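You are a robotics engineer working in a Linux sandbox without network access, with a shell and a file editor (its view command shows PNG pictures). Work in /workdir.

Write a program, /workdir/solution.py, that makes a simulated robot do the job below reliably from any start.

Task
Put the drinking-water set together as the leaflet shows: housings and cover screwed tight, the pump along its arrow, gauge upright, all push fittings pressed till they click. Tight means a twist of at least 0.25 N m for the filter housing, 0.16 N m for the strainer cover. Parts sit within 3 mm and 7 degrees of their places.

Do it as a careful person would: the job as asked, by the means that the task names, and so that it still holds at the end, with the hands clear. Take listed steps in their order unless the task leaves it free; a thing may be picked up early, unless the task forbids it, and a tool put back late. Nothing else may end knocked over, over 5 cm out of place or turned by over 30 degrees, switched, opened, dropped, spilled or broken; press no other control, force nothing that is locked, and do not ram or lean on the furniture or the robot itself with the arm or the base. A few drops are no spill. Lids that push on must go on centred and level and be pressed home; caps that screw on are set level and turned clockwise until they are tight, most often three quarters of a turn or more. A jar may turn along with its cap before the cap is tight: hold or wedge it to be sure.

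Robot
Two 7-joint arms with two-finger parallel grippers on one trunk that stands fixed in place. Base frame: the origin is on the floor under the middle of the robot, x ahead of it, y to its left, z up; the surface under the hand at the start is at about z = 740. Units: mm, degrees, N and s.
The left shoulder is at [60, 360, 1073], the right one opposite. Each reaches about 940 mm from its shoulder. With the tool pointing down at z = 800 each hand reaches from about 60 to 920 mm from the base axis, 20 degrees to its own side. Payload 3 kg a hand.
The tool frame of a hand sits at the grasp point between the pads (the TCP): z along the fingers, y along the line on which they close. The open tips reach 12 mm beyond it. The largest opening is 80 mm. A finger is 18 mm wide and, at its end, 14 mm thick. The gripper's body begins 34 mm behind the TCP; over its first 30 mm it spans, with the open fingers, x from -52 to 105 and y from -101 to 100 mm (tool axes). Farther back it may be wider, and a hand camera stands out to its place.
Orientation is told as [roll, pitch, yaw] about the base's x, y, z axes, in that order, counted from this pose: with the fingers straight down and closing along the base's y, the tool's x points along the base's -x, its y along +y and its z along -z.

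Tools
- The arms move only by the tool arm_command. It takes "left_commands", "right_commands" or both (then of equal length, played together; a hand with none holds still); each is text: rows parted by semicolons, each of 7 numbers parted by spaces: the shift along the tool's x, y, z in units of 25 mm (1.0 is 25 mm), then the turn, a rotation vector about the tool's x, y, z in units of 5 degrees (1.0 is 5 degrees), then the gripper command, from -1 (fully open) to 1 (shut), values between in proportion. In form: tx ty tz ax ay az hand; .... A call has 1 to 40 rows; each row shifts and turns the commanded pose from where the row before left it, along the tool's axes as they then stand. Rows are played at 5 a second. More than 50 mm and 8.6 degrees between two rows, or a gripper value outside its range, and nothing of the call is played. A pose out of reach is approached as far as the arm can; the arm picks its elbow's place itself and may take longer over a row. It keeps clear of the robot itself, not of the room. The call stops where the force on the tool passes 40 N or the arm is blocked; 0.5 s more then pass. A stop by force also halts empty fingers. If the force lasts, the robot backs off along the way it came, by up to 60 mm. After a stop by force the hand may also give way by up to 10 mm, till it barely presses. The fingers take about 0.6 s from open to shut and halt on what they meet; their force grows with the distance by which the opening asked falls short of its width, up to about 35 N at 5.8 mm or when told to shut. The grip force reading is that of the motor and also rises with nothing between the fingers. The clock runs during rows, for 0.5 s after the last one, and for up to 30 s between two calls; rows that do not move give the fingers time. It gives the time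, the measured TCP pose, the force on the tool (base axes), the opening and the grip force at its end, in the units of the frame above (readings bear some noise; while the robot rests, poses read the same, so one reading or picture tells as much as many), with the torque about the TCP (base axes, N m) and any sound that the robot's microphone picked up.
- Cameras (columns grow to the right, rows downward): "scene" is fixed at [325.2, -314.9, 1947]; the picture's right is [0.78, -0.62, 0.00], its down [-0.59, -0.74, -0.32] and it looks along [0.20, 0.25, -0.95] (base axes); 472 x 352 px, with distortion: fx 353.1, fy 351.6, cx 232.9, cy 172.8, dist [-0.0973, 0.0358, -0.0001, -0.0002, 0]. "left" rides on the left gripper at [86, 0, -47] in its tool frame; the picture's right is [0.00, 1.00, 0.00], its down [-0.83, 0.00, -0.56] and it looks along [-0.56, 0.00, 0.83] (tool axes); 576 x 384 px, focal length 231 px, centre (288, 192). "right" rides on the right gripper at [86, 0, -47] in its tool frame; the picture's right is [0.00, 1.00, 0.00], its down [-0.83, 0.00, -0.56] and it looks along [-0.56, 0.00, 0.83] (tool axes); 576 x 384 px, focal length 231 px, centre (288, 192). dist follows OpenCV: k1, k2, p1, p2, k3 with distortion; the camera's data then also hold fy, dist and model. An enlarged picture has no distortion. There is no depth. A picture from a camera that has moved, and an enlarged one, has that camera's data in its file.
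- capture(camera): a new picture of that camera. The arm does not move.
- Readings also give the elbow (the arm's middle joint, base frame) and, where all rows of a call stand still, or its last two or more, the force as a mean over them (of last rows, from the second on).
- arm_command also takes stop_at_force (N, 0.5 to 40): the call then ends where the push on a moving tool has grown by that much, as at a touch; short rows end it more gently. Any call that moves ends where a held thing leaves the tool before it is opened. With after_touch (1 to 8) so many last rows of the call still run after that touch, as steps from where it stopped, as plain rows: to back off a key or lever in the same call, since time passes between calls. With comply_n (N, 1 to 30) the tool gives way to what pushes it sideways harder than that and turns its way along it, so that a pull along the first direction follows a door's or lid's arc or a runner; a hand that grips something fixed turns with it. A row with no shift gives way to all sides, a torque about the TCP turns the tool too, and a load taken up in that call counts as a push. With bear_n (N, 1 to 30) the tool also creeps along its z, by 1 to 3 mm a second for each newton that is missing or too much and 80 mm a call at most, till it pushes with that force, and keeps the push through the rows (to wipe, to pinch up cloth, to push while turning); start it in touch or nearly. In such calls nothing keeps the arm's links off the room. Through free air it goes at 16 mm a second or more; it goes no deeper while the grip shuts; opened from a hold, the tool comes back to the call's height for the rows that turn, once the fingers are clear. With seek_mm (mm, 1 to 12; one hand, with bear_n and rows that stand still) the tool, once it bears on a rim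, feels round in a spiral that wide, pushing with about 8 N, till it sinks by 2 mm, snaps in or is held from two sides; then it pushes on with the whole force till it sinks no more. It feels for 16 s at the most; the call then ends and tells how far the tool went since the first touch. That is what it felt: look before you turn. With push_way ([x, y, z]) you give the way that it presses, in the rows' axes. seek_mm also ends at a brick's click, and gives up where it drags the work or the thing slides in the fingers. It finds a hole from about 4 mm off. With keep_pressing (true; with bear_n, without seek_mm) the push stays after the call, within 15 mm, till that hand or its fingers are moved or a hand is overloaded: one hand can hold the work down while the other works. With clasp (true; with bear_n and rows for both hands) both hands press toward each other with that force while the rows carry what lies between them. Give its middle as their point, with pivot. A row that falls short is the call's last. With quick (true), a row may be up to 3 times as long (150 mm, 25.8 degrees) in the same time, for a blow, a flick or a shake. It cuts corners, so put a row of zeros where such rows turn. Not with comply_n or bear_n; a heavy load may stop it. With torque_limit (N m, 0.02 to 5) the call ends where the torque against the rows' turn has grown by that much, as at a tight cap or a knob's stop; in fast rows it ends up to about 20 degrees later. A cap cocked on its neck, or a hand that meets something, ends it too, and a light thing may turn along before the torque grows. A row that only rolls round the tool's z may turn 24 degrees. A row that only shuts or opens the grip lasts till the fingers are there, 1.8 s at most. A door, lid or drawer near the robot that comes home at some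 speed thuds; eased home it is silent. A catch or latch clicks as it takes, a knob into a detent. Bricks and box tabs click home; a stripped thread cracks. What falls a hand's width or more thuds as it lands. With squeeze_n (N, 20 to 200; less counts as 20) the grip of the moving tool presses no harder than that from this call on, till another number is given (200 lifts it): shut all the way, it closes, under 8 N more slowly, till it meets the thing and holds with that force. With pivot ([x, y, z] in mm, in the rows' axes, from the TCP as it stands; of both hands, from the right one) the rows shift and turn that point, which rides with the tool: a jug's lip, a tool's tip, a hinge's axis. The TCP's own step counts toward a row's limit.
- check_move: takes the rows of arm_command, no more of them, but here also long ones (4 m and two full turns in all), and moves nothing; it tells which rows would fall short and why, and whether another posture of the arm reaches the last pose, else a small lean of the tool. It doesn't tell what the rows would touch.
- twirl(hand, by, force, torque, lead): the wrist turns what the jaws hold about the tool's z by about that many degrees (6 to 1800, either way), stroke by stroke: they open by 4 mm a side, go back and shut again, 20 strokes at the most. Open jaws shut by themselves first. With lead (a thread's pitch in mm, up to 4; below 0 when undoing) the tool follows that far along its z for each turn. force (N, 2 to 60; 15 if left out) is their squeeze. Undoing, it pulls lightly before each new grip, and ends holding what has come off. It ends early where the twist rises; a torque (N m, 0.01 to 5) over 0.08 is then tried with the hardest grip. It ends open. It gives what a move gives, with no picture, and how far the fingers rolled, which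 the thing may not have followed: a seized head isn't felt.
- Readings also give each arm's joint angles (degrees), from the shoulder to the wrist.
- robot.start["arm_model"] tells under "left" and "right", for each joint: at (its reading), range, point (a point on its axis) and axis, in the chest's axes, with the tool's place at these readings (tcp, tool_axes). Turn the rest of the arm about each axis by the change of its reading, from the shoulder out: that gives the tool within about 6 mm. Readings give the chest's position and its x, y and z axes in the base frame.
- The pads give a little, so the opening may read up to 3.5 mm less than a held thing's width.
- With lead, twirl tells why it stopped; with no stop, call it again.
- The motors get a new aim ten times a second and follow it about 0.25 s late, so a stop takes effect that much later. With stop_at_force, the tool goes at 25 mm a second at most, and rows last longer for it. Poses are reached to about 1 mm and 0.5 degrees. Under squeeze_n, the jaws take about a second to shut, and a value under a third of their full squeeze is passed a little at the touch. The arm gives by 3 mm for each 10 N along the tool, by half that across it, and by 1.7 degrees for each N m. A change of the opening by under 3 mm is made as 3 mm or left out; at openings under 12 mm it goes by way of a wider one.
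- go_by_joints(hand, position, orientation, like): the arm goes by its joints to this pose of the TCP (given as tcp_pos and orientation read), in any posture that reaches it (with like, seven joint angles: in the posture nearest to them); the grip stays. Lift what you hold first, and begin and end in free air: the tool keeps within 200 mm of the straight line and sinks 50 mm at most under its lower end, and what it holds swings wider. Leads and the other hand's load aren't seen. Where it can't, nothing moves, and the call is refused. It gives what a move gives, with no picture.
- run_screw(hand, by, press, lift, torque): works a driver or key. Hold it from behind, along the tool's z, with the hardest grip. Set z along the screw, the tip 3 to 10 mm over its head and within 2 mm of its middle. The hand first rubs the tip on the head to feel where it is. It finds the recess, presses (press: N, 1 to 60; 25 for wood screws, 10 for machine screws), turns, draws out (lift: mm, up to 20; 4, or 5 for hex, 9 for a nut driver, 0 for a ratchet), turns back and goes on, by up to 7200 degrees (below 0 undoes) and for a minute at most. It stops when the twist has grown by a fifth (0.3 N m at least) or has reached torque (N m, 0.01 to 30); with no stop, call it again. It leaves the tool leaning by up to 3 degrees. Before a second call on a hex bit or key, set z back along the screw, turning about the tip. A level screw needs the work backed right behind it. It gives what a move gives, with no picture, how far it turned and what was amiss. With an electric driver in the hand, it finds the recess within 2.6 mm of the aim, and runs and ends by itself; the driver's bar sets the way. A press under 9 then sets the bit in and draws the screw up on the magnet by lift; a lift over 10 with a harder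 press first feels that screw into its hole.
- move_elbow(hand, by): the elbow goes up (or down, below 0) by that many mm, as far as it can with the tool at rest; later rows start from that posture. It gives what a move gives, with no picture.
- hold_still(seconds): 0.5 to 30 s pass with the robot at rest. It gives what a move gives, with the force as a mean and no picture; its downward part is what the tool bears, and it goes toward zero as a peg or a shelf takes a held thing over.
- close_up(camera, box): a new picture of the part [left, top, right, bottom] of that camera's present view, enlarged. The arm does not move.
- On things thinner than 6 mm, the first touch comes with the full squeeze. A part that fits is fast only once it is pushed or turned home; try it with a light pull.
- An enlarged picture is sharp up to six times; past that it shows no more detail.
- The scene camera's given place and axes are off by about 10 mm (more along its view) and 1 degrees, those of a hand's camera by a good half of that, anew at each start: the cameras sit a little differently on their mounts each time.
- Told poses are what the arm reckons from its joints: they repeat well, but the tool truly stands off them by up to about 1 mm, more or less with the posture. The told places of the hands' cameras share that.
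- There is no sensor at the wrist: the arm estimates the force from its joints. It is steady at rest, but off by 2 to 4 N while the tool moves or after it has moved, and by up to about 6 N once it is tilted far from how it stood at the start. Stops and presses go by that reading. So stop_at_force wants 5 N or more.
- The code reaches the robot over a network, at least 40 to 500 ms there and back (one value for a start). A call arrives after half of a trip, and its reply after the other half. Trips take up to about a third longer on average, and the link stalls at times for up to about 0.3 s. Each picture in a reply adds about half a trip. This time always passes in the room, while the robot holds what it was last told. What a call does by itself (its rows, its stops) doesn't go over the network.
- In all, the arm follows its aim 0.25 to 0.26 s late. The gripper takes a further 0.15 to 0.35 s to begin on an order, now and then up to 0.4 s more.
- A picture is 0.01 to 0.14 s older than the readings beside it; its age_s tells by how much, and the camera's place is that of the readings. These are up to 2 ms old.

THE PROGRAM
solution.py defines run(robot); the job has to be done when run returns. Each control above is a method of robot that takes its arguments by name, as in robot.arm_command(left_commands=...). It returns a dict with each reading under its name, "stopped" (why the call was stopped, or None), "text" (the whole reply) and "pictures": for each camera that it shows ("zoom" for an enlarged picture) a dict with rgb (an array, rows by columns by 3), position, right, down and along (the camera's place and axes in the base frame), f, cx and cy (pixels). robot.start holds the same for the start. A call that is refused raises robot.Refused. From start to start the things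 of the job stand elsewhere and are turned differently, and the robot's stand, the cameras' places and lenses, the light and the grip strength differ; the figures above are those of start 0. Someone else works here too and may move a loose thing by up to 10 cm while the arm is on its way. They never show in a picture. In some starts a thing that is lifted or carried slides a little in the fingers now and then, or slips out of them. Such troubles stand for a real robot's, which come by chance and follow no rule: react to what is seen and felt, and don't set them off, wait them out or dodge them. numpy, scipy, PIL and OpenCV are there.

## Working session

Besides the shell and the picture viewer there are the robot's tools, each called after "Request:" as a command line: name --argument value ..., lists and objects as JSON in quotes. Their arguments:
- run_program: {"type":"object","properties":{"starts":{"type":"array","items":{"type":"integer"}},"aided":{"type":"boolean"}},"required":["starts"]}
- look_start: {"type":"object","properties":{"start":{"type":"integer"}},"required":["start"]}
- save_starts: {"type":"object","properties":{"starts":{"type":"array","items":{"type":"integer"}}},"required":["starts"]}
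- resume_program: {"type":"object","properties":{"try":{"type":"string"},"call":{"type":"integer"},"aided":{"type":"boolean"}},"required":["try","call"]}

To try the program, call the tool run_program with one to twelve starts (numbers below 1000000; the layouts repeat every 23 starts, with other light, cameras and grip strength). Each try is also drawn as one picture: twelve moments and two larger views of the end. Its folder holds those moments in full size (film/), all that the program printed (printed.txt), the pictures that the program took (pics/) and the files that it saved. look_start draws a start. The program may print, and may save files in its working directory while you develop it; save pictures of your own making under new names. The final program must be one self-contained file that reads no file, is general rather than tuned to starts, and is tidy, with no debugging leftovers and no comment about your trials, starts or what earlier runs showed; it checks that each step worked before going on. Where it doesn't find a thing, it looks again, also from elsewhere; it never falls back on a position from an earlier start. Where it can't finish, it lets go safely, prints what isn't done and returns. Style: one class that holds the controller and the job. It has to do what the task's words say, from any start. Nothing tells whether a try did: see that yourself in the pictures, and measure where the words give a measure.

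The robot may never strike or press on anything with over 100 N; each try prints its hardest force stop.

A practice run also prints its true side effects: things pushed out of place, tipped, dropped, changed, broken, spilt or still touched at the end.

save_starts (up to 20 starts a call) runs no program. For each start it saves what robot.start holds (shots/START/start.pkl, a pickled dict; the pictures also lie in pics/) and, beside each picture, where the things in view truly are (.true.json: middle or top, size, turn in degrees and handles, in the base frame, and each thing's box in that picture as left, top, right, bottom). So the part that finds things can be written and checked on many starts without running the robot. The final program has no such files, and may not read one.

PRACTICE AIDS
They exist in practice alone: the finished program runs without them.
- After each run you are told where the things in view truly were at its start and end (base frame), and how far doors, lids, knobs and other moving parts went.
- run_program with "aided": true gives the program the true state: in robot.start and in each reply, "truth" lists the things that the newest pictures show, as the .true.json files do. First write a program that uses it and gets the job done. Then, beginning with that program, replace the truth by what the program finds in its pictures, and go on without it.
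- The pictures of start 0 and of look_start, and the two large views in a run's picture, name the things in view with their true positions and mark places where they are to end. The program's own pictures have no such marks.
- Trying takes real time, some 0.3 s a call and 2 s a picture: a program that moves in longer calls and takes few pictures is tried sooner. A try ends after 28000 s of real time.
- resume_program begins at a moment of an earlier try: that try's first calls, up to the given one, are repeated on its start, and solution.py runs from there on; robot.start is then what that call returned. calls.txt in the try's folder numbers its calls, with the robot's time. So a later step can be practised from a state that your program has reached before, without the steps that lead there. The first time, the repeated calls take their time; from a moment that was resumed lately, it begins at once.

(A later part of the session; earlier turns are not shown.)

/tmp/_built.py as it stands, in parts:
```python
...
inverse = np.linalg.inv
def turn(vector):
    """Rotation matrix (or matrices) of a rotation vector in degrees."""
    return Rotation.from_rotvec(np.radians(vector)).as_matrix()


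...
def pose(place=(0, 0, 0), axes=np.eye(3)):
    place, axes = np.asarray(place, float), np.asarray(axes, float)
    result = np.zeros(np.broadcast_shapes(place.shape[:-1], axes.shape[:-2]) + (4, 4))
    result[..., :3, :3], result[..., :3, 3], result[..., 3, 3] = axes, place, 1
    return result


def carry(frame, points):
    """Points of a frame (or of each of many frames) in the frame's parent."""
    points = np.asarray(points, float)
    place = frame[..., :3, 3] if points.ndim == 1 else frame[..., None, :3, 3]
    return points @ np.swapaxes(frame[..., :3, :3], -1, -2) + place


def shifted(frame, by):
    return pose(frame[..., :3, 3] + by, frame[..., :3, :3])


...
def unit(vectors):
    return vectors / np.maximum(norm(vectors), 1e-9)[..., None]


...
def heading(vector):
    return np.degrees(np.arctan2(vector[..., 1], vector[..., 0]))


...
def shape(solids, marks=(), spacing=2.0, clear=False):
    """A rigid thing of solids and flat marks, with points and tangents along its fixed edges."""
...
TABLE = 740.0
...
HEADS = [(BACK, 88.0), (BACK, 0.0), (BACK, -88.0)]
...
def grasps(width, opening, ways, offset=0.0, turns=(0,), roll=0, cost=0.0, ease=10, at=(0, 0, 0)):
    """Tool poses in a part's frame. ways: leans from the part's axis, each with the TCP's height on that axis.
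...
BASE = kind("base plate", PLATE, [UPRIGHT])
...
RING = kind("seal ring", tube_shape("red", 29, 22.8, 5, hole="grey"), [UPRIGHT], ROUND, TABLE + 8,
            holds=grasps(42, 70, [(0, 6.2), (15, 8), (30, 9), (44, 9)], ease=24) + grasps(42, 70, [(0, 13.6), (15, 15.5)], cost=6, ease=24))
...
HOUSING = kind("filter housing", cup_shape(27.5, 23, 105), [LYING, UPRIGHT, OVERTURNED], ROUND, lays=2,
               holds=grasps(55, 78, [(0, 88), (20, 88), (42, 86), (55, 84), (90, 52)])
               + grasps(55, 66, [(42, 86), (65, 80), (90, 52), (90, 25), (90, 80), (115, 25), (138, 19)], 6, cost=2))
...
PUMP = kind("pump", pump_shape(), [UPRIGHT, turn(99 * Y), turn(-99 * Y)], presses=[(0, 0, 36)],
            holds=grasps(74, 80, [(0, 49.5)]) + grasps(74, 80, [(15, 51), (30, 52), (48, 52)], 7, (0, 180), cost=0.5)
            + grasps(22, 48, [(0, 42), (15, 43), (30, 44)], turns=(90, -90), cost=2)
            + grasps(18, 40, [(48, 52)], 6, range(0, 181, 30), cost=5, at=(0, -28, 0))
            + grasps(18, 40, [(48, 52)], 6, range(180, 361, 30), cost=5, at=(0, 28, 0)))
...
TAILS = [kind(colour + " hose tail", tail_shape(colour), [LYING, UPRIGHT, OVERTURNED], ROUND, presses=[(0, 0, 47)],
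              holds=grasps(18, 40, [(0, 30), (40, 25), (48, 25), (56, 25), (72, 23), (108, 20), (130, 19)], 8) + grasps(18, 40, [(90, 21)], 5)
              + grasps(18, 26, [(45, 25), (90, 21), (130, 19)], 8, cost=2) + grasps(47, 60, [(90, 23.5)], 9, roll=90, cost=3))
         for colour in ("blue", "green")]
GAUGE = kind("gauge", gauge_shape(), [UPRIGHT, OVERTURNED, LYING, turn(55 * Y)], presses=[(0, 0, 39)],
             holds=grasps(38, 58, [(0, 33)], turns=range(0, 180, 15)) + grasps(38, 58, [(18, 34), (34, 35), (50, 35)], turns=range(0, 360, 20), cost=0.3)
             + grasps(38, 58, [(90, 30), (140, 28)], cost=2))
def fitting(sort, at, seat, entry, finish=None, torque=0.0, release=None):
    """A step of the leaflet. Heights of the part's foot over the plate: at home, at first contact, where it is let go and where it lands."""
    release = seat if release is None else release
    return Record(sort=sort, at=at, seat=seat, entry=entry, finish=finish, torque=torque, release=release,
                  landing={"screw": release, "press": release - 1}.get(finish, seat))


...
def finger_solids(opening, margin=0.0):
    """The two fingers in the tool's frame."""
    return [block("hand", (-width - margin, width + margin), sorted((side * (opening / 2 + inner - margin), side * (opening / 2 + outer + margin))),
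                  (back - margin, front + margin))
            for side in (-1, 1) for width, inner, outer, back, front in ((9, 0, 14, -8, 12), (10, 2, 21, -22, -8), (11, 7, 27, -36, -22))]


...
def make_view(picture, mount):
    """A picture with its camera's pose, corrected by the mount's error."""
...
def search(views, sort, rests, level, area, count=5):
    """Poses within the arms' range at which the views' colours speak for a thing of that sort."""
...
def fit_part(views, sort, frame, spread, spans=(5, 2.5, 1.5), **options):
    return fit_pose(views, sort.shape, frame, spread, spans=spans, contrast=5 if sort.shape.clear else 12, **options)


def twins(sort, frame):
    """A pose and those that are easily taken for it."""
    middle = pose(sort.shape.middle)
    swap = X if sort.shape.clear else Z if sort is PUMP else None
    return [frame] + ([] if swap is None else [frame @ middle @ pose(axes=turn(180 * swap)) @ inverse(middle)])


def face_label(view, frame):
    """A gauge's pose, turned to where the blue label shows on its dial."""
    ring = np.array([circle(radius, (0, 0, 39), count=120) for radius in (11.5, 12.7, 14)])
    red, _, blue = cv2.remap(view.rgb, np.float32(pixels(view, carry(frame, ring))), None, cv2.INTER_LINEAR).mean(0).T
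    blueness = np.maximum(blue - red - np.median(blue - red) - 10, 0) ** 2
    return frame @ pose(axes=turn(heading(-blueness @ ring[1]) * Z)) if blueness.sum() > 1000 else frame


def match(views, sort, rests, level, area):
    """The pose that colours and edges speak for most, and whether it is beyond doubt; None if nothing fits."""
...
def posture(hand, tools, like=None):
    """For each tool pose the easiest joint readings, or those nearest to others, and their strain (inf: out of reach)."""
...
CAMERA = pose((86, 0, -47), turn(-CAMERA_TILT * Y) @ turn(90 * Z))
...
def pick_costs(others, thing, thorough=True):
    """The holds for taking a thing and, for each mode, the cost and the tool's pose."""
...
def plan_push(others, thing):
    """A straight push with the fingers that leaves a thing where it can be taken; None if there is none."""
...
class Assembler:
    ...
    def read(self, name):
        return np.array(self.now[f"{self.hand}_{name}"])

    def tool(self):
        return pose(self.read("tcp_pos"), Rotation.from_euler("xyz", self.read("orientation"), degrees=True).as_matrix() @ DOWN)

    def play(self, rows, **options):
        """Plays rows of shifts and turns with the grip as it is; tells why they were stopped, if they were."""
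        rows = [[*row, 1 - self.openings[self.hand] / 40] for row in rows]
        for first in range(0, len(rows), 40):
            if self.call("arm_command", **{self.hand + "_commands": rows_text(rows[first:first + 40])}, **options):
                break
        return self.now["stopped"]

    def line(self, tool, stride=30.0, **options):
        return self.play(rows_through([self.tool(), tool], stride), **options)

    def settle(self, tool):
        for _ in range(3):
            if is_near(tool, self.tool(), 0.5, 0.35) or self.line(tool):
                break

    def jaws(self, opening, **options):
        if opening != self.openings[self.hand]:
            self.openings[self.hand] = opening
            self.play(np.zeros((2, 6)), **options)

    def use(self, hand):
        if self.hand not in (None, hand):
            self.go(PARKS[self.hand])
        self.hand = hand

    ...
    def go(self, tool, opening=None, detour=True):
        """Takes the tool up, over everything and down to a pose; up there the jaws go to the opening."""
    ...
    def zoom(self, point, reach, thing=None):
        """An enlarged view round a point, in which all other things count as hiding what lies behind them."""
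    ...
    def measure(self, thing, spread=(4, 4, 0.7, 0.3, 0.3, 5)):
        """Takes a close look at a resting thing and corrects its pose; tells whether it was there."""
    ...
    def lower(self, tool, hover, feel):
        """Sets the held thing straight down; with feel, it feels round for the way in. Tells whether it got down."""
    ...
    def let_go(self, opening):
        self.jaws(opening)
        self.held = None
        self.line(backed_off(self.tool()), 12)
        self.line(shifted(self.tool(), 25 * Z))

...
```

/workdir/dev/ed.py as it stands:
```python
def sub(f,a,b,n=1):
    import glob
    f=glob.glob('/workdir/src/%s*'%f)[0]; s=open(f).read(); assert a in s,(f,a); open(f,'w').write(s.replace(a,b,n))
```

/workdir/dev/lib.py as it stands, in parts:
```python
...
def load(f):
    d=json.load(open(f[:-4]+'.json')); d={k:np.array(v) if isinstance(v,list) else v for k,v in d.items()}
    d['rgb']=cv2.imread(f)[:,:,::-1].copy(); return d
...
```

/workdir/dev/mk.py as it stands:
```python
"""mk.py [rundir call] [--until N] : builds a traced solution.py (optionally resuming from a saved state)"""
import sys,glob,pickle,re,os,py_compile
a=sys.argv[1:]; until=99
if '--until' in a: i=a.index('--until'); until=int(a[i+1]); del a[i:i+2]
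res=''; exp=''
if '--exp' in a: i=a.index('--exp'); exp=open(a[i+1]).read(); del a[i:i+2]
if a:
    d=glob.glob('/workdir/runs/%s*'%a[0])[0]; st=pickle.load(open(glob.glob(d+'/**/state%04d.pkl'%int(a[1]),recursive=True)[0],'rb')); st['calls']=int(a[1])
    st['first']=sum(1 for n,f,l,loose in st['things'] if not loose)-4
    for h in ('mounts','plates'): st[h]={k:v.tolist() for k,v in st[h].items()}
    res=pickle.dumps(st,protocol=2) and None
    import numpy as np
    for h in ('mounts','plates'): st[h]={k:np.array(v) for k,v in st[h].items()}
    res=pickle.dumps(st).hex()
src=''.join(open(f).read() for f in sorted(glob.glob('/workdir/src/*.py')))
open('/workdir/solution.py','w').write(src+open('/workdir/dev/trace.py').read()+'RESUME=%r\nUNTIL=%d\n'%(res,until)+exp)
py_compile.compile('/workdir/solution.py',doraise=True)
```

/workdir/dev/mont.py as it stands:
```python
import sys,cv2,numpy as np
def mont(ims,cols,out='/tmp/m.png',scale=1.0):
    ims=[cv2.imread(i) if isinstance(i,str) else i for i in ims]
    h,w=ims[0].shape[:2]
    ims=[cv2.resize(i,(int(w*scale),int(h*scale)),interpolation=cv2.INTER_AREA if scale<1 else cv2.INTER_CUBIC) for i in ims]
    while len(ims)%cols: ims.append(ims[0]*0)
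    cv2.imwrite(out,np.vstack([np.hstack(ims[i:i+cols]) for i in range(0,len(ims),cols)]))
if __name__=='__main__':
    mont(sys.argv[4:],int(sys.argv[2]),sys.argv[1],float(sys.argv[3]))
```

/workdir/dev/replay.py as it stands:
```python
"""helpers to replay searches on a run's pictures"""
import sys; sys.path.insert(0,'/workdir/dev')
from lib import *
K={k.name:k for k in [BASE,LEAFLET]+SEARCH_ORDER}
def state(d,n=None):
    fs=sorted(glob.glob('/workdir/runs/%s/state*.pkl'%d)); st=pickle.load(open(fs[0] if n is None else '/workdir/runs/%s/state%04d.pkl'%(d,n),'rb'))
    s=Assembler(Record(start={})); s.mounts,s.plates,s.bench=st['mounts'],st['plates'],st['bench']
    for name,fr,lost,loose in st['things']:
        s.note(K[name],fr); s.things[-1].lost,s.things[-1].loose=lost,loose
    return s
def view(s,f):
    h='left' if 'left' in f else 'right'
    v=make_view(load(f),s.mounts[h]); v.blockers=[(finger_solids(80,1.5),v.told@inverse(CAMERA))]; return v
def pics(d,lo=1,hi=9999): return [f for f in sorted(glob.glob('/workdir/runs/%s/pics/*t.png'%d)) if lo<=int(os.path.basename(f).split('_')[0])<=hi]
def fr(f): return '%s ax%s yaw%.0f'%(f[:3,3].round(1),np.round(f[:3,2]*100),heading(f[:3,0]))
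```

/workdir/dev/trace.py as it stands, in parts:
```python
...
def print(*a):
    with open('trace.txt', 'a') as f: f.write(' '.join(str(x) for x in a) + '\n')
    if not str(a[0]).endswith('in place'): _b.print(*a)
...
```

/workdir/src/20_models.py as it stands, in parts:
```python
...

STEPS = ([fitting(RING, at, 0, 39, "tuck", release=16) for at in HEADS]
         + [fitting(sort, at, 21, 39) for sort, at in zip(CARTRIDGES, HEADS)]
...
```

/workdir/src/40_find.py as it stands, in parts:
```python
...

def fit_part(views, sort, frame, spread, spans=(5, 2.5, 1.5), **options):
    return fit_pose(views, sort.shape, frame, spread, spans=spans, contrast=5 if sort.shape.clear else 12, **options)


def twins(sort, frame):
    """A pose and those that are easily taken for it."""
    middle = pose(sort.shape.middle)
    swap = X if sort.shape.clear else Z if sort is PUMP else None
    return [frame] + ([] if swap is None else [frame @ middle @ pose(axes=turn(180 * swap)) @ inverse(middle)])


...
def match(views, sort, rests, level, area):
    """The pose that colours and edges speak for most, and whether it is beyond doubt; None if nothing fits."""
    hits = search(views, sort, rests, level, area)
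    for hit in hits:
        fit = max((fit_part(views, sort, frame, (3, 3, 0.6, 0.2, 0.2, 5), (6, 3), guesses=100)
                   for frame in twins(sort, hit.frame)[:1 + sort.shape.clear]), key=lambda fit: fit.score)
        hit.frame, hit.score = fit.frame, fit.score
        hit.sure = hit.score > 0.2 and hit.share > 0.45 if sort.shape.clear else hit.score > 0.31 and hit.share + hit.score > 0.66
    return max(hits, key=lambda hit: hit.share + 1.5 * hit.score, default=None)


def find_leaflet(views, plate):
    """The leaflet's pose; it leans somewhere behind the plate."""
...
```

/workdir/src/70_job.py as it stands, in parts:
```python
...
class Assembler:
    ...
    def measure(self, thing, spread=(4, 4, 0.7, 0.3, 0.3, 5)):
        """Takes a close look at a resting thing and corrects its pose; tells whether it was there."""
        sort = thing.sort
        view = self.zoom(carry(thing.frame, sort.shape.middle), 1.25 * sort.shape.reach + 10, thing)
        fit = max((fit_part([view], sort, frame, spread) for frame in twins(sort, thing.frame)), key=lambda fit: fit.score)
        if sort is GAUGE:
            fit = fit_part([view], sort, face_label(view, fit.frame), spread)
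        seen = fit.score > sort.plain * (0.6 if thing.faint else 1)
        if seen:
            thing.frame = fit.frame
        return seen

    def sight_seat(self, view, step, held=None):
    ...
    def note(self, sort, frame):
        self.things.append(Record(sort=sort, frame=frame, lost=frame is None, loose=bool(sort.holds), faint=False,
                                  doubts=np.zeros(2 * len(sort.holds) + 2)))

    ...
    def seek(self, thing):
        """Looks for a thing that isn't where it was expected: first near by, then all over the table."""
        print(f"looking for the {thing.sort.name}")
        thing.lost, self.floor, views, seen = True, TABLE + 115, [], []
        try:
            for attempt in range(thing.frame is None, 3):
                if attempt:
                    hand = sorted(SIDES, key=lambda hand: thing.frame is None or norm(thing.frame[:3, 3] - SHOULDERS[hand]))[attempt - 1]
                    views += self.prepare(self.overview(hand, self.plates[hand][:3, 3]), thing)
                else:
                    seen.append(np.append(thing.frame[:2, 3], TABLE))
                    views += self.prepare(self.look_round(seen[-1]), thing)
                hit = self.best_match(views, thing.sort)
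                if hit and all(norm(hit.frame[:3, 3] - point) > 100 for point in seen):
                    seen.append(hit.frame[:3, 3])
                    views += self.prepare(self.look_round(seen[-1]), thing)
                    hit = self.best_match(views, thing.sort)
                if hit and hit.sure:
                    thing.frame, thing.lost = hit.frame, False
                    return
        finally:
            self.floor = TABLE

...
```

View /tmp/m.png

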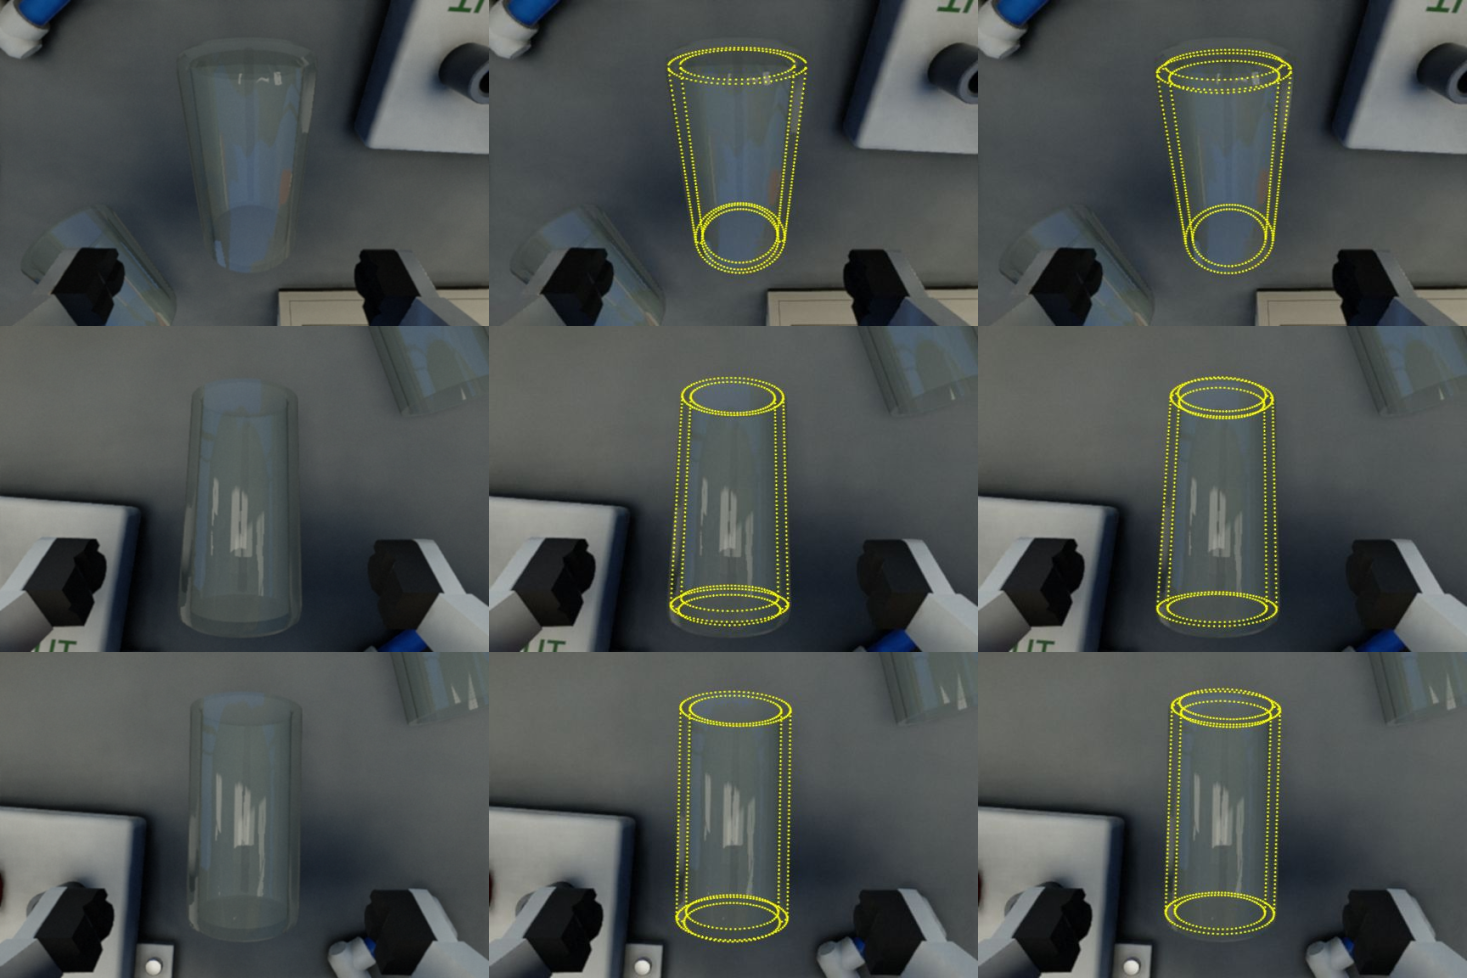

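```bash
cd /workdir
cat > dev/cups.py <<'E'
"""collects the measure pictures of cups from traces"""
import sys,re; sys.path.insert(0,'/workdir/dev')
from replay import *
def cases():
  for d in ['041_start4','041_start6','041_start10']+sys.argv[1:]:
    L=open('/workdir/runs/%s/trace.txt'%d).read().split('\n'); P=sorted(f for f in glob.glob('/workdir/runs/%s/pics/*.png'%d) if not os.path.basename(f).startswith('000'))
    s=state(d)
    for i,l in enumerate(L):
        m=re.match(r'\s*> bring \S+ \S+ (filter housing|strainer cover) (\w+) .* from \[(.*?)\] ax\[(.*?)\]',l)
        if not m: continue
        n=int(re.search(r'pic(\d+)',L[i+1]).group(1)); p=np.array(m.group(3).split(),float); a=unit(np.array(m.group(4).split(),float))
        x=unit(np.cross(Y+.01*X,a)) if abs(a[2])>.9 else unit(-Z+a[2]*a); fr0=pose(p,np.array([x,np.cross(a,x),a]).T)
        v=make_view(load(P[n-1]),s.mounts[m.group(2)]); v.blockers=[(finger_solids(78,1.5),v.told@inverse(CAMERA))]
        yield d,n,K[m.group(1)],fr0,v
if __name__=='__main__':
  for d,n,sort,f,v in cases():
    out=[]
    for fr0 in twins(sort,f):
        sc=[fit_part([v],sort,shifted(fr0,k*f[:3,2]),(2,2,0.5,0.3,0.3,3),(3,1.5),guesses=50) for k in range(-9,10,3)]
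        b=max(sc,key=lambda x:x.score); out.append('%.2f (%4.1f) old %.2f'%(b.score,(carry(b.frame,sort.shape.middle)-carry(f,sort.shape.middle))@f[:3,2],fit_part([v],sort,fr0,(4, 4, 0.7, 0.3, 0.3, 5)).score))
    print(d,n,sort.name[:6],f[:3,3].round(),' | '.join(out))
E
ls runs/041_start4/pics | head -8; python3 dev/cups.py
```

```text
000_left.json
000_left.png
000_right.json
000_right.png
000_scene.json
000_scene.png
003_right.json
003_right.png
041_start4 34 filter [908. 299. 770.] 0.43 (-0.7) old 0.43 | 0.34 (-3.0) old 0.36
041_start4 37 filter [ 714. -293.  767.] 0.32 ( 1.5) old 0.33 | 0.36 (-3.7) old 0.35
041_start4 38 filter [ 821. -284.  766.] 0.36 ( 6.8) old 0.28 | 0.34 ( 1.9) old 0.32
041_start4 39 filter [ 714. -290.  765.] 0.36 ( 1.8) old 0.33 | 0.38 (-3.3) old 0.38
041_start4 40 filter [ 821. -284.  766.] 0.33 ( 7.1) old 0.30 | 0.33 ( 2.1) old 0.32
041_start4 41 filter [ 714. -290.  765.] 0.35 ( 1.6) old 0.35 | 0.37 (-4.1) old 0.35
041_start4 42 filter [ 820. -284.  766.] 0.35 ( 6.8) old 0.28 | 0.33 ( 1.7) old 0.34
041_start4 43 filter [ 714. -290.  765.] 0.34 ( 2.7) old 0.32 | 0.36 (-3.6) old 0.37
041_start4 44 filter [ 815. -284.  767.] 0.34 ( 1.0) old 0.41 | 0.32 (-3.6) old 0.32
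041_start4 47 filter [ 827. -397.  768.] 0.43 (-1.7) old 0.43 | 0.37 (-5.4) old 0.39
041_start4 49 filter [ 470. -202.  768.] 0.32 ( 1.7) old 0.40 | 0.30 (-2.5) old 0.26
041_start4 55 strain [542.  29. 759.] 0.50 (-0.5) old 0.51 | 0.46 (-2.9) old 0.46
041_start6 34 filter [ 820. -216.  769.] 0.53 ( 0.1) old 0.52 | 0.42 (-4.9) old 0.39
041_start6 37 filter [886. 305. 769.] 0.53 (-1.1) old 0.53 | 0.50 (-3.2) old 0.50
041_start6 40 filter [871.  22. 767.] 0.55 (-0.0) old 0.54 | 0.33 (-2.5) old 0.47
041_start6 42 filter [388.  40. 768.] 0.57 ( 0.8) old 0.57 | 0.45 (-1.3) old 0.46
041_start6 48 strain [428. 150. 760.] 0.61 ( 0.1) old 0.61 | 0.51 (-4.8) old 0.50
041_start10 34 filter [494. 305. 767.] 0.00 (-9.0) old 0.00 | 0.00 (-9.0) old 0.00
041_start10 37 filter [ 869. -384.  768.] 0.00 (-9.0) old 0.00 | 0.00 (-9.0) old 0.00
041_start10 38 filter [ 763. -639.  769.] 0.00 (-9.0) old 0.00 | 0.00 (-9.0) old 0.00
041_start10 39 filter [ 681. -577.  769.] 0.28 ( 3.1) old 0.29 | 0.28 ( 1.1) old 0.24
041_start10 41 filter [ 460. -132.  768.] 0.00 (-9.0) old 0.00 | 0.00 (-9.0) old 0.00
041_start10 60 filter [ 766. -390.  769.] 0.18 (11.5) old 0.29 | 0.17 ( 9.4) old 0.28
041_start10 62 filter [ 460. -132.  768.] 0.05 (-8.7) old 0.05 | 0.06 (-11.1) old 0.03
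041_start10 76 filter [368. 144. 768.] 0.53 ( 1.1) old 0.54 | 0.43 (-0.8) old 0.44
041_start10 83 filter [ 426. -344.  768.] 0.00 (-9.0) old 0.00 | 0.00 (-9.0) old 0.00
041_start10 89 strain [827. 252. 760.] 0.00 (-9.0) old 0.00 | 0.00 (-9.0) old 0.00
041_start10 91 strain [596. 344. 760.] 0.00 (-9.0) old 0.00 | 0.00 (-9.0) old 0.00
```

```bash
cd /workdir; cat > /tmp/t4.py <<'E'
import sys; sys.path.insert(0,'/workdir/dev')
from replay import *
fs=sorted(glob.glob('/workdir/runs/041_start4/state*.pkl')); print(fs[-1]); s=state('041_start4',int(fs[-1][-8:-4])); s.floor=TABLE
t=[t for t in s.things if t.sort is TAILS[1]][0]; print(fr(t.frame), fr(s.plates['right']))
loc=carry(inverse(s.plates['right'])@t.frame,t.sort.shape.hull); print(loc.min(0),loc.max(0))
for others in (s.others(t),[o for o in s.others(t) if o.sort is BASE]):
    p=pick_costs(others,t); print(p.costs.round(1))
    print(plan_push(others,t))
E
python3 /tmp/t4.py
```

```text
/workdir/runs/041_start4/state0691.pkl
[ 568.  -204.2  747.2] ax[26. 97. -0.] yaw-105 [670.7 -49.6 763.8] ax[  0.  -0. 100.] yaw0
[-107.72 -155.52  -25.3 ] [ -86.17 -108.14   -7.26]
[inf inf inf inf inf inf inf inf inf inf inf inf inf inf inf inf inf inf inf inf inf inf inf inf inf inf inf inf inf inf inf inf inf inf inf inf inf inf inf inf inf inf inf inf inf inf inf inf inf
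 inf]
None
[inf inf inf inf inf inf inf inf inf inf inf inf inf inf inf inf inf inf inf inf inf inf inf inf inf inf inf inf inf inf inf inf inf inf inf inf inf inf inf inf inf inf inf inf inf inf inf inf inf
 inf]
namespace(cost=np.float64(9.270835658417282), hand='right', opening=80.0, tool=array([[  -1.  ,    0.  ,    0.  ,  571.05],
       [   0.  ,    1.  ,    0.  , -193.1 ],
       [   0.  ,    0.  ,   -1.  ,  756.86],
       [   0.  ,    0.  ,    0.  ,    1.  ]]), end=array([[  -1.  ,    0.  ,    0.  ,  553.58],
       [   0.  ,    1.  ,    0.  , -257.78],
       [   0.  ,    0.  ,   -1.  ,  756.86],
       [   0.  ,    0.  ,    0.  ,    1.  ]]), target=array([[  -0.  ,   -0.97,    0.26,  552.4 ],
       [  -0.  ,    0.26,    0.97, -262.12],
       [  -1.  ,    0.  ,   -0.  ,  747.21],
       [   0.  ,    0.  ,    0.  ,    1.  ]]))
```

```bash
cd /workdir; python3 - <<'E'
import sys; sys.path.insert(0,'dev')
from ed import *
sub('40','''def twins(sort, frame):
    """A pose and those that are easily taken for it."""
    middle = pose(sort.shape.middle)
    swap = X if sort.shape.clear else Z if sort is PUMP else None
    return [frame] + ([] if swap is None else [frame @ middle @ pose(axes=turn(180 * swap)) @ inverse(middle)])
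''','''def fit_twins(views, sort, frame, spread, **options):
    """The best fits near a pose and, where there is one, near the reversed pose that is easily taken for it."""
    middle, swap = pose(sort.shape.middle), X if sort.shape.clear else Z if sort is PUMP else None
    twins = [frame] + ([] if swap is None else [frame @ middle @ pose(axes=turn(180 * swap)) @ inverse(middle)])
    slides = (0, -4, 4) if sort.shape.clear and abs(frame[2, 2]) < 0.5 else (0,)
    return [max((fit_part(views, sort, twin @ pose(slide * Z), spread, **options) for slide in slides), key=lambda fit: fit.score)
            for twin in twins]
''')
sub('40','''        fit = max((fit_part(views, sort, frame, (3, 3, 0.6, 0.2, 0.2, 5), (6, 3), guesses=100)
                   for frame in twins(sort, hit.frame)[:1 + sort.shape.clear]), key=lambda fit: fit.score)
        hit.frame, hit.score = fit.frame, fit.score
''','''        fit = fit_part(views, sort, hit.frame, ROUGH, (6, 3), guesses=100)
        hit.frame, hit.score = fit.frame, fit.score
''')
sub('40','''    return max(hits, key=lambda hit: hit.share + 1.5 * hit.score, default=None)


def find_leaflet''','''    best = max(hits, key=lambda hit: hit.share + 1.5 * hit.score, default=None)
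    if best:
        fits = fit_twins(views, sort, best.frame, ROUGH, guesses=100)[:1 + sort.shape.clear]
        best.frame = on_table(sort, max(fits, key=lambda fit: fit.score).frame)
    return best


def find_leaflet''')
sub('40','''def fit_part(views''','''ROUGH = (3, 3, 0.6, 0.2, 0.2, 5)


def on_table(sort, frame):
    """A measured pose, raised if it lies under the table's top."""
    return shifted(frame, max(0, TABLE - carry(frame, sort.shape.hull)[:, 2].min()) * Z)


def fit_part(views''')
sub('70','''        fit = max((fit_part([view], sort, frame, spread) for frame in twins(sort, thing.frame)), key=lambda fit: fit.score)
        if sort is GAUGE:
            fit = fit_part([view], sort, face_label(view, fit.frame), spread)
        seen = fit.score > sort.plain * (0.6 if thing.faint else 1)
        if seen:
            thing.frame = fit.frame
        return seen
''','''        fits = fit_twins([view], sort, thing.frame, spread)
        lead = thing.lead + fits[0].score - fits[-1].score
        fit = fits[0] if lead >= 0 else fits[-1]
        if sort is GAUGE:
            fit = fit_part([view], sort, face_label(view, fit.frame), spread)
        seen = fit.score > sort.plain * (0.6 if thing.faint else 1)
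        if seen:
            thing.frame, thing.lead = on_table(sort, fit.frame), min(abs(lead), 0.1)
        return seen
''')
sub('70','''loose=bool(sort.holds), faint=False,
''','''loose=bool(sort.holds), faint=False, lead=0.0,
''')
sub('70','''                    thing.frame, thing.lost = hit.frame, False
''','''                    thing.frame, thing.lost, thing.lead = hit.frame, False, 0.0
''')
sub('20','''[fitting(RING, at, 0, 39, "tuck", release=16) for at in HEADS]''','''[fitting(RING, HEADS[i], 0, 39, "tuck", release=16) for i in (2, 0, 1)]''')
E
cat > dev/e3.py <<'E'
def experiment(s):
    rnd=np.random.default_rng(1); s.use('right')
    t=min((t for t in s.things if t.sort is HOUSING and t.loose),key=lambda t:t.frame[1,3])
    def tool_for(lean,h,off,spin):
        c=[t.frame@pose(axes=turn((heading(-t.frame[2])+spin)*Z))@g.frame for g in grasps(55,78,[(lean,h)],off)]
        return min(c,key=lambda x:posture('right',x).strain[0])
    def stuck():
        v=s.zoom(carry(t.frame,t.sort.shape.middle),80,t); a=fit_part([v],HOUSING,t.frame,(4,4,.7,.3,.3,5)).score; return a
    s.go(shifted(tool_for(90,52,0,0),60*Z),78.)
    for k,(lean,h,off,sq) in enumerate([(90,52,0,200)]*5+[(90,52,0,20)]*5+[(90,52,6,200)]*5+[(76,55,0,200)]*5+[(90,52,0,200)]*3):
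        ok=s.measure(t); spin=rnd.uniform(-8,8); tool=tool_for(lean,h,off,spin); grip=inverse(t.frame)@tool
        s.line(shifted(tool,35*Z)); s.line(tool,10); s.jaws(0.,squeeze_n=sq); w=s.read('grip_width'); s.line(shifted(tool,40*Z),15)
        s.play(np.zeros((25,6)))
        put=tool_for(lean,h,off,0); s.lower(put,20,False); s.jaws(65.); s.line(shifted(s.tool(),60*Z),12); s.jaws(78.)
        sc=stuck(); out='%d lean %d off %d sq %d seen %s w %.1f score %.2f'%(k,lean,off,sq,ok,w,sc)
        for j in range(3):
            if sc>.3: break
            s.line(shifted(put,12*Z),10); s.line(shifted(put,-8*Z),2,stop_at_force=15); out+=' | wipe dz %.1f F %.0f'%((s.tool()-put)[2,3],s.read('force')[2]); s.line(shifted(put,60*Z),12)
            sc=stuck(); out+=' %.2f'%sc
        print(out)
E
python3 dev/mk.py 041_start10 243 --exp dev/e3.py; ls runs/041_start10/state*; sed -n 240,246p runs/041_start10/calls.txt
```

```text
runs/041_start10/state0032.pkl
runs/041_start10/state0058.pkl
runs/041_start10/state0084.pkl
runs/041_start10/state0112.pkl
runs/041_start10/state0139.pkl
runs/041_start10/state0160.pkl
runs/041_start10/state0179.pkl
runs/041_start10/state0243.pkl
runs/041_start10/state0440.pkl
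runs/041_start10/state0506.pkl
runs/041_start10/state0534.pkl
runs/041_start10/state0682.pkl
runs/041_start10/state0744.pkl
runs/041_start10/state0785.pkl
runs/041_start10/state0845.pkl
runs/041_start10/state0898.pkl
runs/041_start10/state0938.pkl
240 421.9 s arm_command
241 422.8 s arm_command
242 438.8 s twirl
243 440.4 s arm_command
244 446.1 s go_by_joints
245 448.5 s go_by_joints
246 450.0 s arm_command
```

Request:
resume_program --try "041_start10" --call 243

```text
start 10: the program ran to its end; ended at 1026 s after 338 calls; force stops 5, the hardest at 55 N; side effects: none; picture: runs/042_start10/film.png
truly, at the start (base frame, mm): seal ring middle [573.0, 207.0, 750.0], turned -107.0 degrees; white cartridge middle [482.0, -79.0, 775.0], turned -10.0 degrees; seal ring middle [659.0, 180.0, 750.0], turned -107.0 degrees; black cartridge middle [556.0, -43.0, 775.0], turned -139.0 degrees; seal ring middle [745.0, 154.0, 750.0], turned -107.0 degrees; orange cartridge middle [647.0, 89.0, 775.0], turned -115.0 degrees; strainer mesh middle [913.0, 142.0, 757.0], turned 141.0 degrees; filter housing middle [819.0, -389.0, 768.0], turned -138.0 degrees; filter housing middle [724.0, -609.0, 768.0], turned 143.0 degrees; filter housing middle [518.0, 351.0, 768.0], turned -117.0 degrees; strainer cover middle [833.0, 224.0, 760.0], turned 101.0 degrees; water pump middle [939.0, -471.0, 765.0], turned -169.0 degrees; link pipe middle [687.0, -383.0, 748.0], turned -12.0 degrees; blue hose tail middle [547.0, -158.0, 749.0], turned 171.0 degrees; link pipe middle [434.0, -523.0, 748.0], turned 143.0 degrees; green hose tail middle [401.0, -193.0, 749.0], turned -27.0 degrees
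truly, at the end (base frame, mm): seal ring middle [713.0, -62.0, 766.0], turned 105.0 degrees; white cartridge middle [712.0, -62.0, 819.0], turned -30.0 degrees; seal ring middle [712.0, -238.0, 766.0], turned 42.0 degrees; black cartridge middle [712.0, -149.0, 819.0], turned 169.0 degrees; seal ring middle [712.0, -150.0, 766.0], turned -131.0 degrees; orange cartridge middle [712.0, -238.0, 819.0], turned -154.0 degrees; strainer mesh middle [913.0, 142.0, 757.0], turned 141.0 degrees; filter housing middle [819.0, -389.0, 768.0], turned -138.0 degrees; filter housing middle [733.0, -610.0, 768.0], turned 51.0 degrees; filter housing middle [712.0, -62.0, 821.0], turned 87.0 degrees; strainer cover middle [833.0, 224.0, 760.0], turned 101.0 degrees; water pump middle [939.0, -471.0, 765.0], turned -169.0 degrees; link pipe middle [687.0, -383.0, 748.0], turned -12.0 degrees; blue hose tail middle [547.0, -158.0, 749.0], turned 171.0 degrees; link pipe middle [434.0, -523.0, 748.0], turned 143.0 degrees; green hose tail middle [401.0, -193.0, 749.0], turned -27.0 degrees
0 lean 90 off 0 sq 200 seen True w 54.8 score 0.53
1 lean 90 off 0 sq 200 seen True w 55.2 score 0.50
2 lean 90 off 0 sq 200 seen True w 55.2 score 0.48
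3 lean 90 off 0 sq 200 seen True w 54.5 score 0.48
4 lean 90 off 0 sq 200 seen True w 55.2 score 0.48
5 lean 90 off 0 sq 20 seen True w 55.2 score 0.19 | wipe dz 31.4 F 6 0.18 | wipe dz 32.3 F 4 0.16 | wipe dz 30.8 F 5 0.19
6 lean 90 off 0 sq 20 seen False w 13.0 score 0.20 | wipe dz -7.0 F 5 0.26 | wipe dz -7.6 F 2 0.26 | wipe dz -7.7 F 6 0.26
7 lean 90 off 0 sq 20 seen True w 55.0 score 0.50
8 lean 90 off 0 sq 20 seen True w 55.5 score 0.38
9 lean 90 off 0 sq 20 seen True w 55.0 score 0.36
10 lean 90 off 6 sq 200 seen True w 54.2 score 0.48
11 lean 90 off 6 sq 200 seen True w 55.0 score 0.46
12 lean 90 off 6 sq 200 seen True w 55.2 score 0.48
13 lean 90 off 6 sq 200 seen True w 55.0 score 0.50
14 lean 90 off 6 sq 200 seen True w 55.0 score 0.48
15 lean 76 off 0 sq 200 seen True w 55.5 score 0.59
16 lean 76 off 0 sq 200 seen True w 55.2 score 0.57
17 lean 76 off 0 sq 200 seen True w 55.5 score 0.57
18 lean 76 off 0 sq 200 seen True w 55.2 score 0.57
19 lean 76 off 0 sq 200 seen True w 55.0 score 0.59
20 lean 90 off 0 sq 200 seen True w 55.0 score 0.50
21 lean 90 off 0 sq 200 seen True w 55.0 score 0.48
22 lean 90 off 0 sq 200 seen True w 55.0 score 0.47
cpu 13 calls 581
```

```bash
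cd /workdir/runs/042_start10; ls pics | grep png | tr '\n' ' '; P=($(ls pics/*zoom.png)); python3 /workdir/dev/mont.py /tmp/m.png 4 0.6 ${P[@]:8:16}; grep -n -E "thud|STOP [^N]" trace.txt | cut -c1-180 | sed -n 5,22p
```

```text
286_zoom.png 299_zoom.png 300_zoom.png 314_zoom.png 315_zoom.png 329_zoom.png 330_zoom.png 344_zoom.png 345_zoom.png 356_zoom.png 357_zoom.png 369_zoom.png 373_zoom.png 377_zoom.png 382_zoom.png 383_zoom.png 396_zoom.png 401_zoom.png 405_zoom.png 409_zoom.png 410_zoom.png 424_zoom.png 425_zoom.png 438_zoom.png 439_zoom.png 453_zoom.png 454_zoom.png 467_zoom.png 468_zoom.png 481_zoom.png 482_zoom.png 496_zoom.png 497_zoom.png 510_zoom.png 511_zoom.png 523_zoom.png 524_zoom.png 535_zoom.png 536_zoom.png 549_zoom.png 550_zoom.png 562_zoom.png 563_zoom.png 577_zoom.png 578_zoom.png 591_zoom.png 592_zoom.png 606_zoom.png 607_zoom.png 620_zoom.png 621_zoom.png 635_zoom.png 58:. arm_command {} c=331 t=595.5 tcp [ 735.3 -596.7  801.6] F [-0.2 -0.2  0.8] w 78.2 heard None rolled None STOP the force on the tool passed its limit at 41 N (
59:. arm_command {'stop_at_force': 15} c=332 t=597.6 tcp [ 735.7 -597.4  800.9] F [-0.4  1.   4.2] w 78.5 heard None rolled None STOP the force on the tool changed by as much as wa
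60:. arm_command {'stop_at_force': 15} c=336 t=602.5 tcp [ 736.6 -595.9  799.4] F [0.2 2.5 5.1] w 78.5 heard None rolled None STOP the force on the tool passed its limit at 43 N (
68:. arm_command {} c=341 t=608.1 tcp [ 737.8 -593.8  795.1] F [ 0.6 -0.8  1.5] w 78.2 heard None rolled None STOP the force on the tool passed its limit at 44 N (
69:. arm_command {'squeeze_n': 20} c=342 t=611.6 tcp [ 738.2 -596.7  806.6] F [-1.2 -0.6  5.7] w 13.0 heard None rolled None STOP the held thing left the tool; the commanded pose
70:  . arm_command {} c=346 t=620.2 tcp [ 732.3 -600.1  806.9] F [-4.1 -0.2  7.5] w 0.0 heard None rolled None STOP the force on the tool passed its limit at 55 N (
71:  . arm_command {'stop_at_force': 7} c=347 t=621.6 tcp [ 732.7 -599.2  807.1] F [-1.1 -1.4  4. ] w 0.0 heard None rolled None STOP the force on the tool changed by as much as wa
72:  . arm_command {'stop_at_force': 7} c=348 t=623.1 tcp [ 732.8 -598.9  807.3] F [-0.5 -1.4  2.1] w 0.0 heard None rolled None STOP the force on the tool changed by as much as wa
82:  . arm_command {'stop_at_force': 7} c=374 t=670.8 tcp [ 728.3 -609.4  768. ] F [-2.6 -0.9  0.3] w 55.0 heard None rolled None STOP the force on the tool changed by as much as w
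110:  . arm_command {'stop_at_force': 7} c=415 t=742.4 tcp [ 722.7 -619.5  773.6] F [0.6 0.  2.4] w 54.2 heard None rolled None STOP the force on the tool changed by as much as was
120:  . arm_command {'stop_at_force': 7} c=429 t=765.8 tcp [ 724.7 -617.   774.5] F [-1.2 -0.7  1.9] w 55.0 heard None rolled None STOP the force on the tool changed by as much as 
139:  . arm_command {'stop_at_force': 7} c=457 t=813.2 tcp [ 726.9 -613.4  774.4] F [-2.1 -0.6  2. ] w 55.0 heard None rolled None STOP the force on the tool changed by as much as 
158:  . arm_command {'stop_at_force': 7} c=481 t=856.5 tcp [ 728.7 -614.3  769.2] F [-3.2 -0.4  4.4] w 55.5 heard None rolled None STOP the force on the tool changed by as much as 
168:  . arm_command {'stop_at_force': 7} c=494 t=879.6 tcp [ 728.9 -614.8  767.3] F [-0.4 -1.   0.8] w 55.2 heard None rolled None STOP the force on the tool changed by as much as 
178:  . arm_command {'stop_at_force': 7} c=507 t=902.9 tcp [ 731.2 -612.9  768.8] F [-1.2 -0.1  0.7] w 55.5 heard None rolled None STOP the force on the tool changed by as much as 
188:  . arm_command {'stop_at_force': 7} c=521 t=927.3 tcp [ 733.2 -612.9  768.4] F [-0.4 -0.3  0.6] w 55.2 heard None rolled None STOP the force on the tool changed by as much as 
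198:  . arm_command {'stop_at_force': 7} c=535 t=951.6 tcp [ 733.1 -613.   769.1] F [-1.6  0.8  2.1] w 55.0 heard None rolled None STOP the force on the tool changed by as much as 
208:  . arm_command {'stop_at_force': 7} c=549 t=975.3 tcp [ 733.4 -607.9  768.1] F [ 0.1 -0.8  2.7] w 55.0 heard None rolled None STOP the force on the tool changed by as much as 
```

View /tmp/m.png

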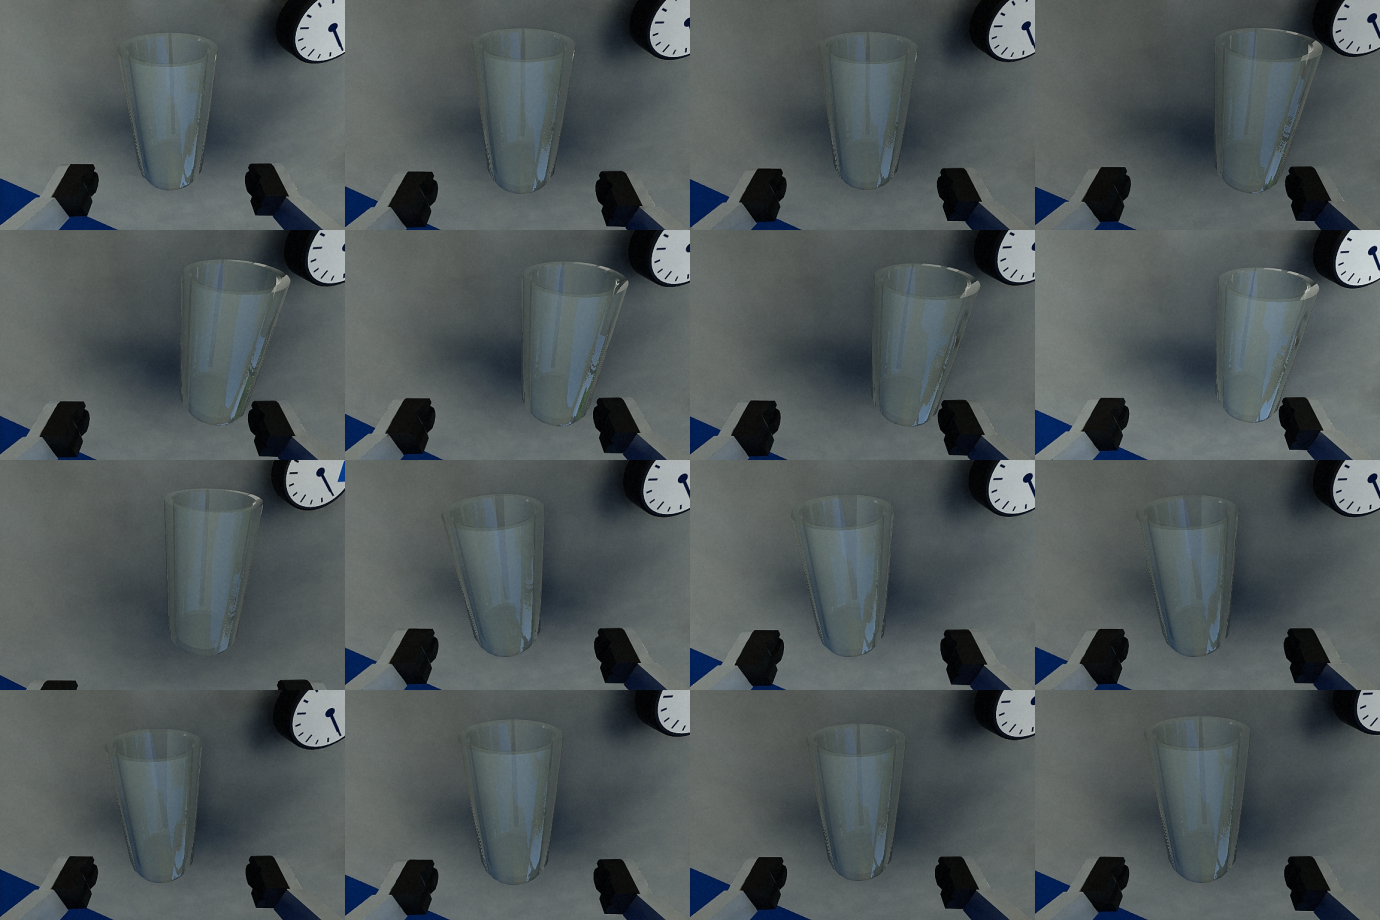

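```bash
cd /workdir; cat > dev/e3.py <<'E'
def experiment(s):
    s.use('right')
    t=min((t for t in s.things if t.sort is HOUSING and t.loose),key=lambda t:t.frame[1,3])
    def tool_for(lean,h,off,spin):
        c=[t.frame@pose(axes=turn((heading(-t.frame[2])+spin)*Z))@g.frame for g in grasps(55,78,[(lean,h)],off)]
        return min(c,key=lambda x:posture('right',x).strain[0])
    def where(grip):
        v=s.zoom(carry(t.frame,t.sort.shape.middle),130,t); a=fit_part([v],HOUSING,t.frame,(8,8,.7,.3,.3,5),(16,8,4,2),guesses=1500)
        b=[fit_part([v],HOUSING,s.tool()@pose((0,y,0))@inverse(grip),(3,3,3,4,4,4),(8,4,2)).score for y in (-12,12)]
        if a.score>max(b+[.3]): t.frame=on_table(HOUSING,a.frame)
        return a.score,b
    s.go(shifted(tool_for(90,52,0,0),60*Z),78.)
    for k,(lean,h,off,sq,far) in enumerate([(90,52,0,200,1)]*4+[(90,52,0,200,0)]*3+[(90,52,0,20,1)]*3+[(76,55,0,200,1)]*3+[(90,52,6,200,1)]*3):
        if not s.measure(t): print('lost'); return
        tool=tool_for(lean,h,off,0); grip=inverse(t.frame)@tool
        s.line(shifted(tool,35*Z)); s.settle(shifted(tool,35*Z)); s.line(tool,5,stop_at_force=9); s.settle(tool); s.jaws(0.,squeeze_n=sq); w=s.read('grip_width'); s.line(shifted(tool,15*Z),5)
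        s.held=Record(thing=t,grip=grip,width=w)
        if far: s.go(pose((460,-80,800),turn(-53*Z)@tool[:3,:3]))
        s.go(shifted(tool,20*Z)); w2=s.read('grip_width')
        s.lower(tool,20,False); s.let_go(65.); s.jaws(78.)
        a,b=where(grip); out='%d lean %d off %d sq %d far %d w %.1f %.1f table %.2f hand %s'%(k,lean,off,sq,far,w,w2,a,np.round(np.array(b)*100))
        for j in range(3):
            if a>max(b): break
            s.line(shifted(tool,12*Z),5,stop_at_force=9); s.line(shifted(tool,-8*Z),2,stop_at_force=15); out+=' | wipe dz %.1f F %.0f'%((s.tool()-tool)[2,3],s.read('force')[2]); s.line(shifted(tool,60*Z),12)
            a,b=where(grip); out+=' table %.2f hand %s'%(a,np.round(np.array(b)*100))
        print(out)
E
python3 dev/mk.py 041_start10 243 --exp dev/e3.py
```

```text
(no output)
```

Request:
resume_program --try "041_start10" --call 243

```text
start 10: the program ran to its end; ended at 673 s after 154 calls; force stops 0; side effects: none; picture: runs/043_start10/film.png
truly, at the start (base frame, mm): seal ring middle [573.0, 207.0, 750.0], turned -107.0 degrees; white cartridge middle [482.0, -79.0, 775.0], turned -10.0 degrees; seal ring middle [659.0, 180.0, 750.0], turned -107.0 degrees; black cartridge middle [556.0, -43.0, 775.0], turned -139.0 degrees; seal ring middle [745.0, 154.0, 750.0], turned -107.0 degrees; orange cartridge middle [647.0, 89.0, 775.0], turned -115.0 degrees; strainer mesh middle [913.0, 142.0, 757.0], turned 141.0 degrees; filter housing middle [819.0, -389.0, 768.0], turned -138.0 degrees; filter housing middle [724.0, -609.0, 768.0], turned 143.0 degrees; filter housing middle [518.0, 351.0, 768.0], turned -117.0 degrees; strainer cover middle [833.0, 224.0, 760.0], turned 101.0 degrees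; water pump middle [939.0, -471.0, 765.0], turned -169.0 degrees; link pipe middle [687.0, -383.0, 748.0], turned -12.0 degrees; blue hose tail middle [547.0, -158.0, 749.0], turned 171.0 degrees; link pipe middle [434.0, -523.0, 748.0], turned 143.0 degrees; green hose tail middle [401.0, -193.0, 749.0], turned -27.0 degrees
truly, at the end (base frame, mm): seal ring middle [713.0, -62.0, 766.0], turned 105.0 degrees; white cartridge middle [712.0, -62.0, 819.0], turned -30.0 degrees; seal ring middle [712.0, -238.0, 766.0], turned 42.0 degrees; black cartridge middle [712.0, -149.0, 819.0], turned 169.0 degrees; seal ring middle [712.0, -150.0, 766.0], turned -131.0 degrees; orange cartridge middle [712.0, -238.0, 819.0], turned -154.0 degrees; strainer mesh middle [913.0, 142.0, 757.0], turned 141.0 degrees; filter housing middle [819.0, -389.0, 768.0], turned -138.0 degrees; filter housing middle [743.0, -588.0, 768.0], turned 53.0 degrees; filter housing middle [712.0, -62.0, 821.0], turned 87.0 degrees; strainer cover middle [833.0, 224.0, 760.0], turned 101.0 degrees; water pump middle [939.0, -471.0, 765.0], turned -169.0 degrees; link pipe middle [687.0, -383.0, 748.0], turned -12.0 degrees; blue hose tail middle [547.0, -158.0, 749.0], turned 171.0 degrees; link pipe middle [434.0, -523.0, 748.0], turned 143.0 degrees; green hose tail middle [401.0, -193.0, 749.0], turned -27.0 degrees
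0 lean 90 off 0 sq 200 far 1 w 54.8 54.5 table 0.47 hand [19. 16.]
1 lean 90 off 0 sq 200 far 1 w 55.0 55.0 table 0.45 hand [19. 18.]
2 lean 90 off 0 sq 200 far 1 w 55.0 55.0 table 0.46 hand [17. 17.]
3 lean 90 off 0 sq 200 far 1 w 55.0 55.0 table 0.50 hand [21. 16.]
4 lean 90 off 0 sq 200 far 0 w 55.2 55.2 table 0.48 hand [21. 17.]
5 lean 90 off 0 sq 200 far 0 w 55.2 55.2 table 0.47 hand [17. 18.]
6 lean 90 off 0 sq 200 far 0 w 54.8 54.8 table 0.19 hand [16. 14.]
lost
cpu 7 calls 397
```

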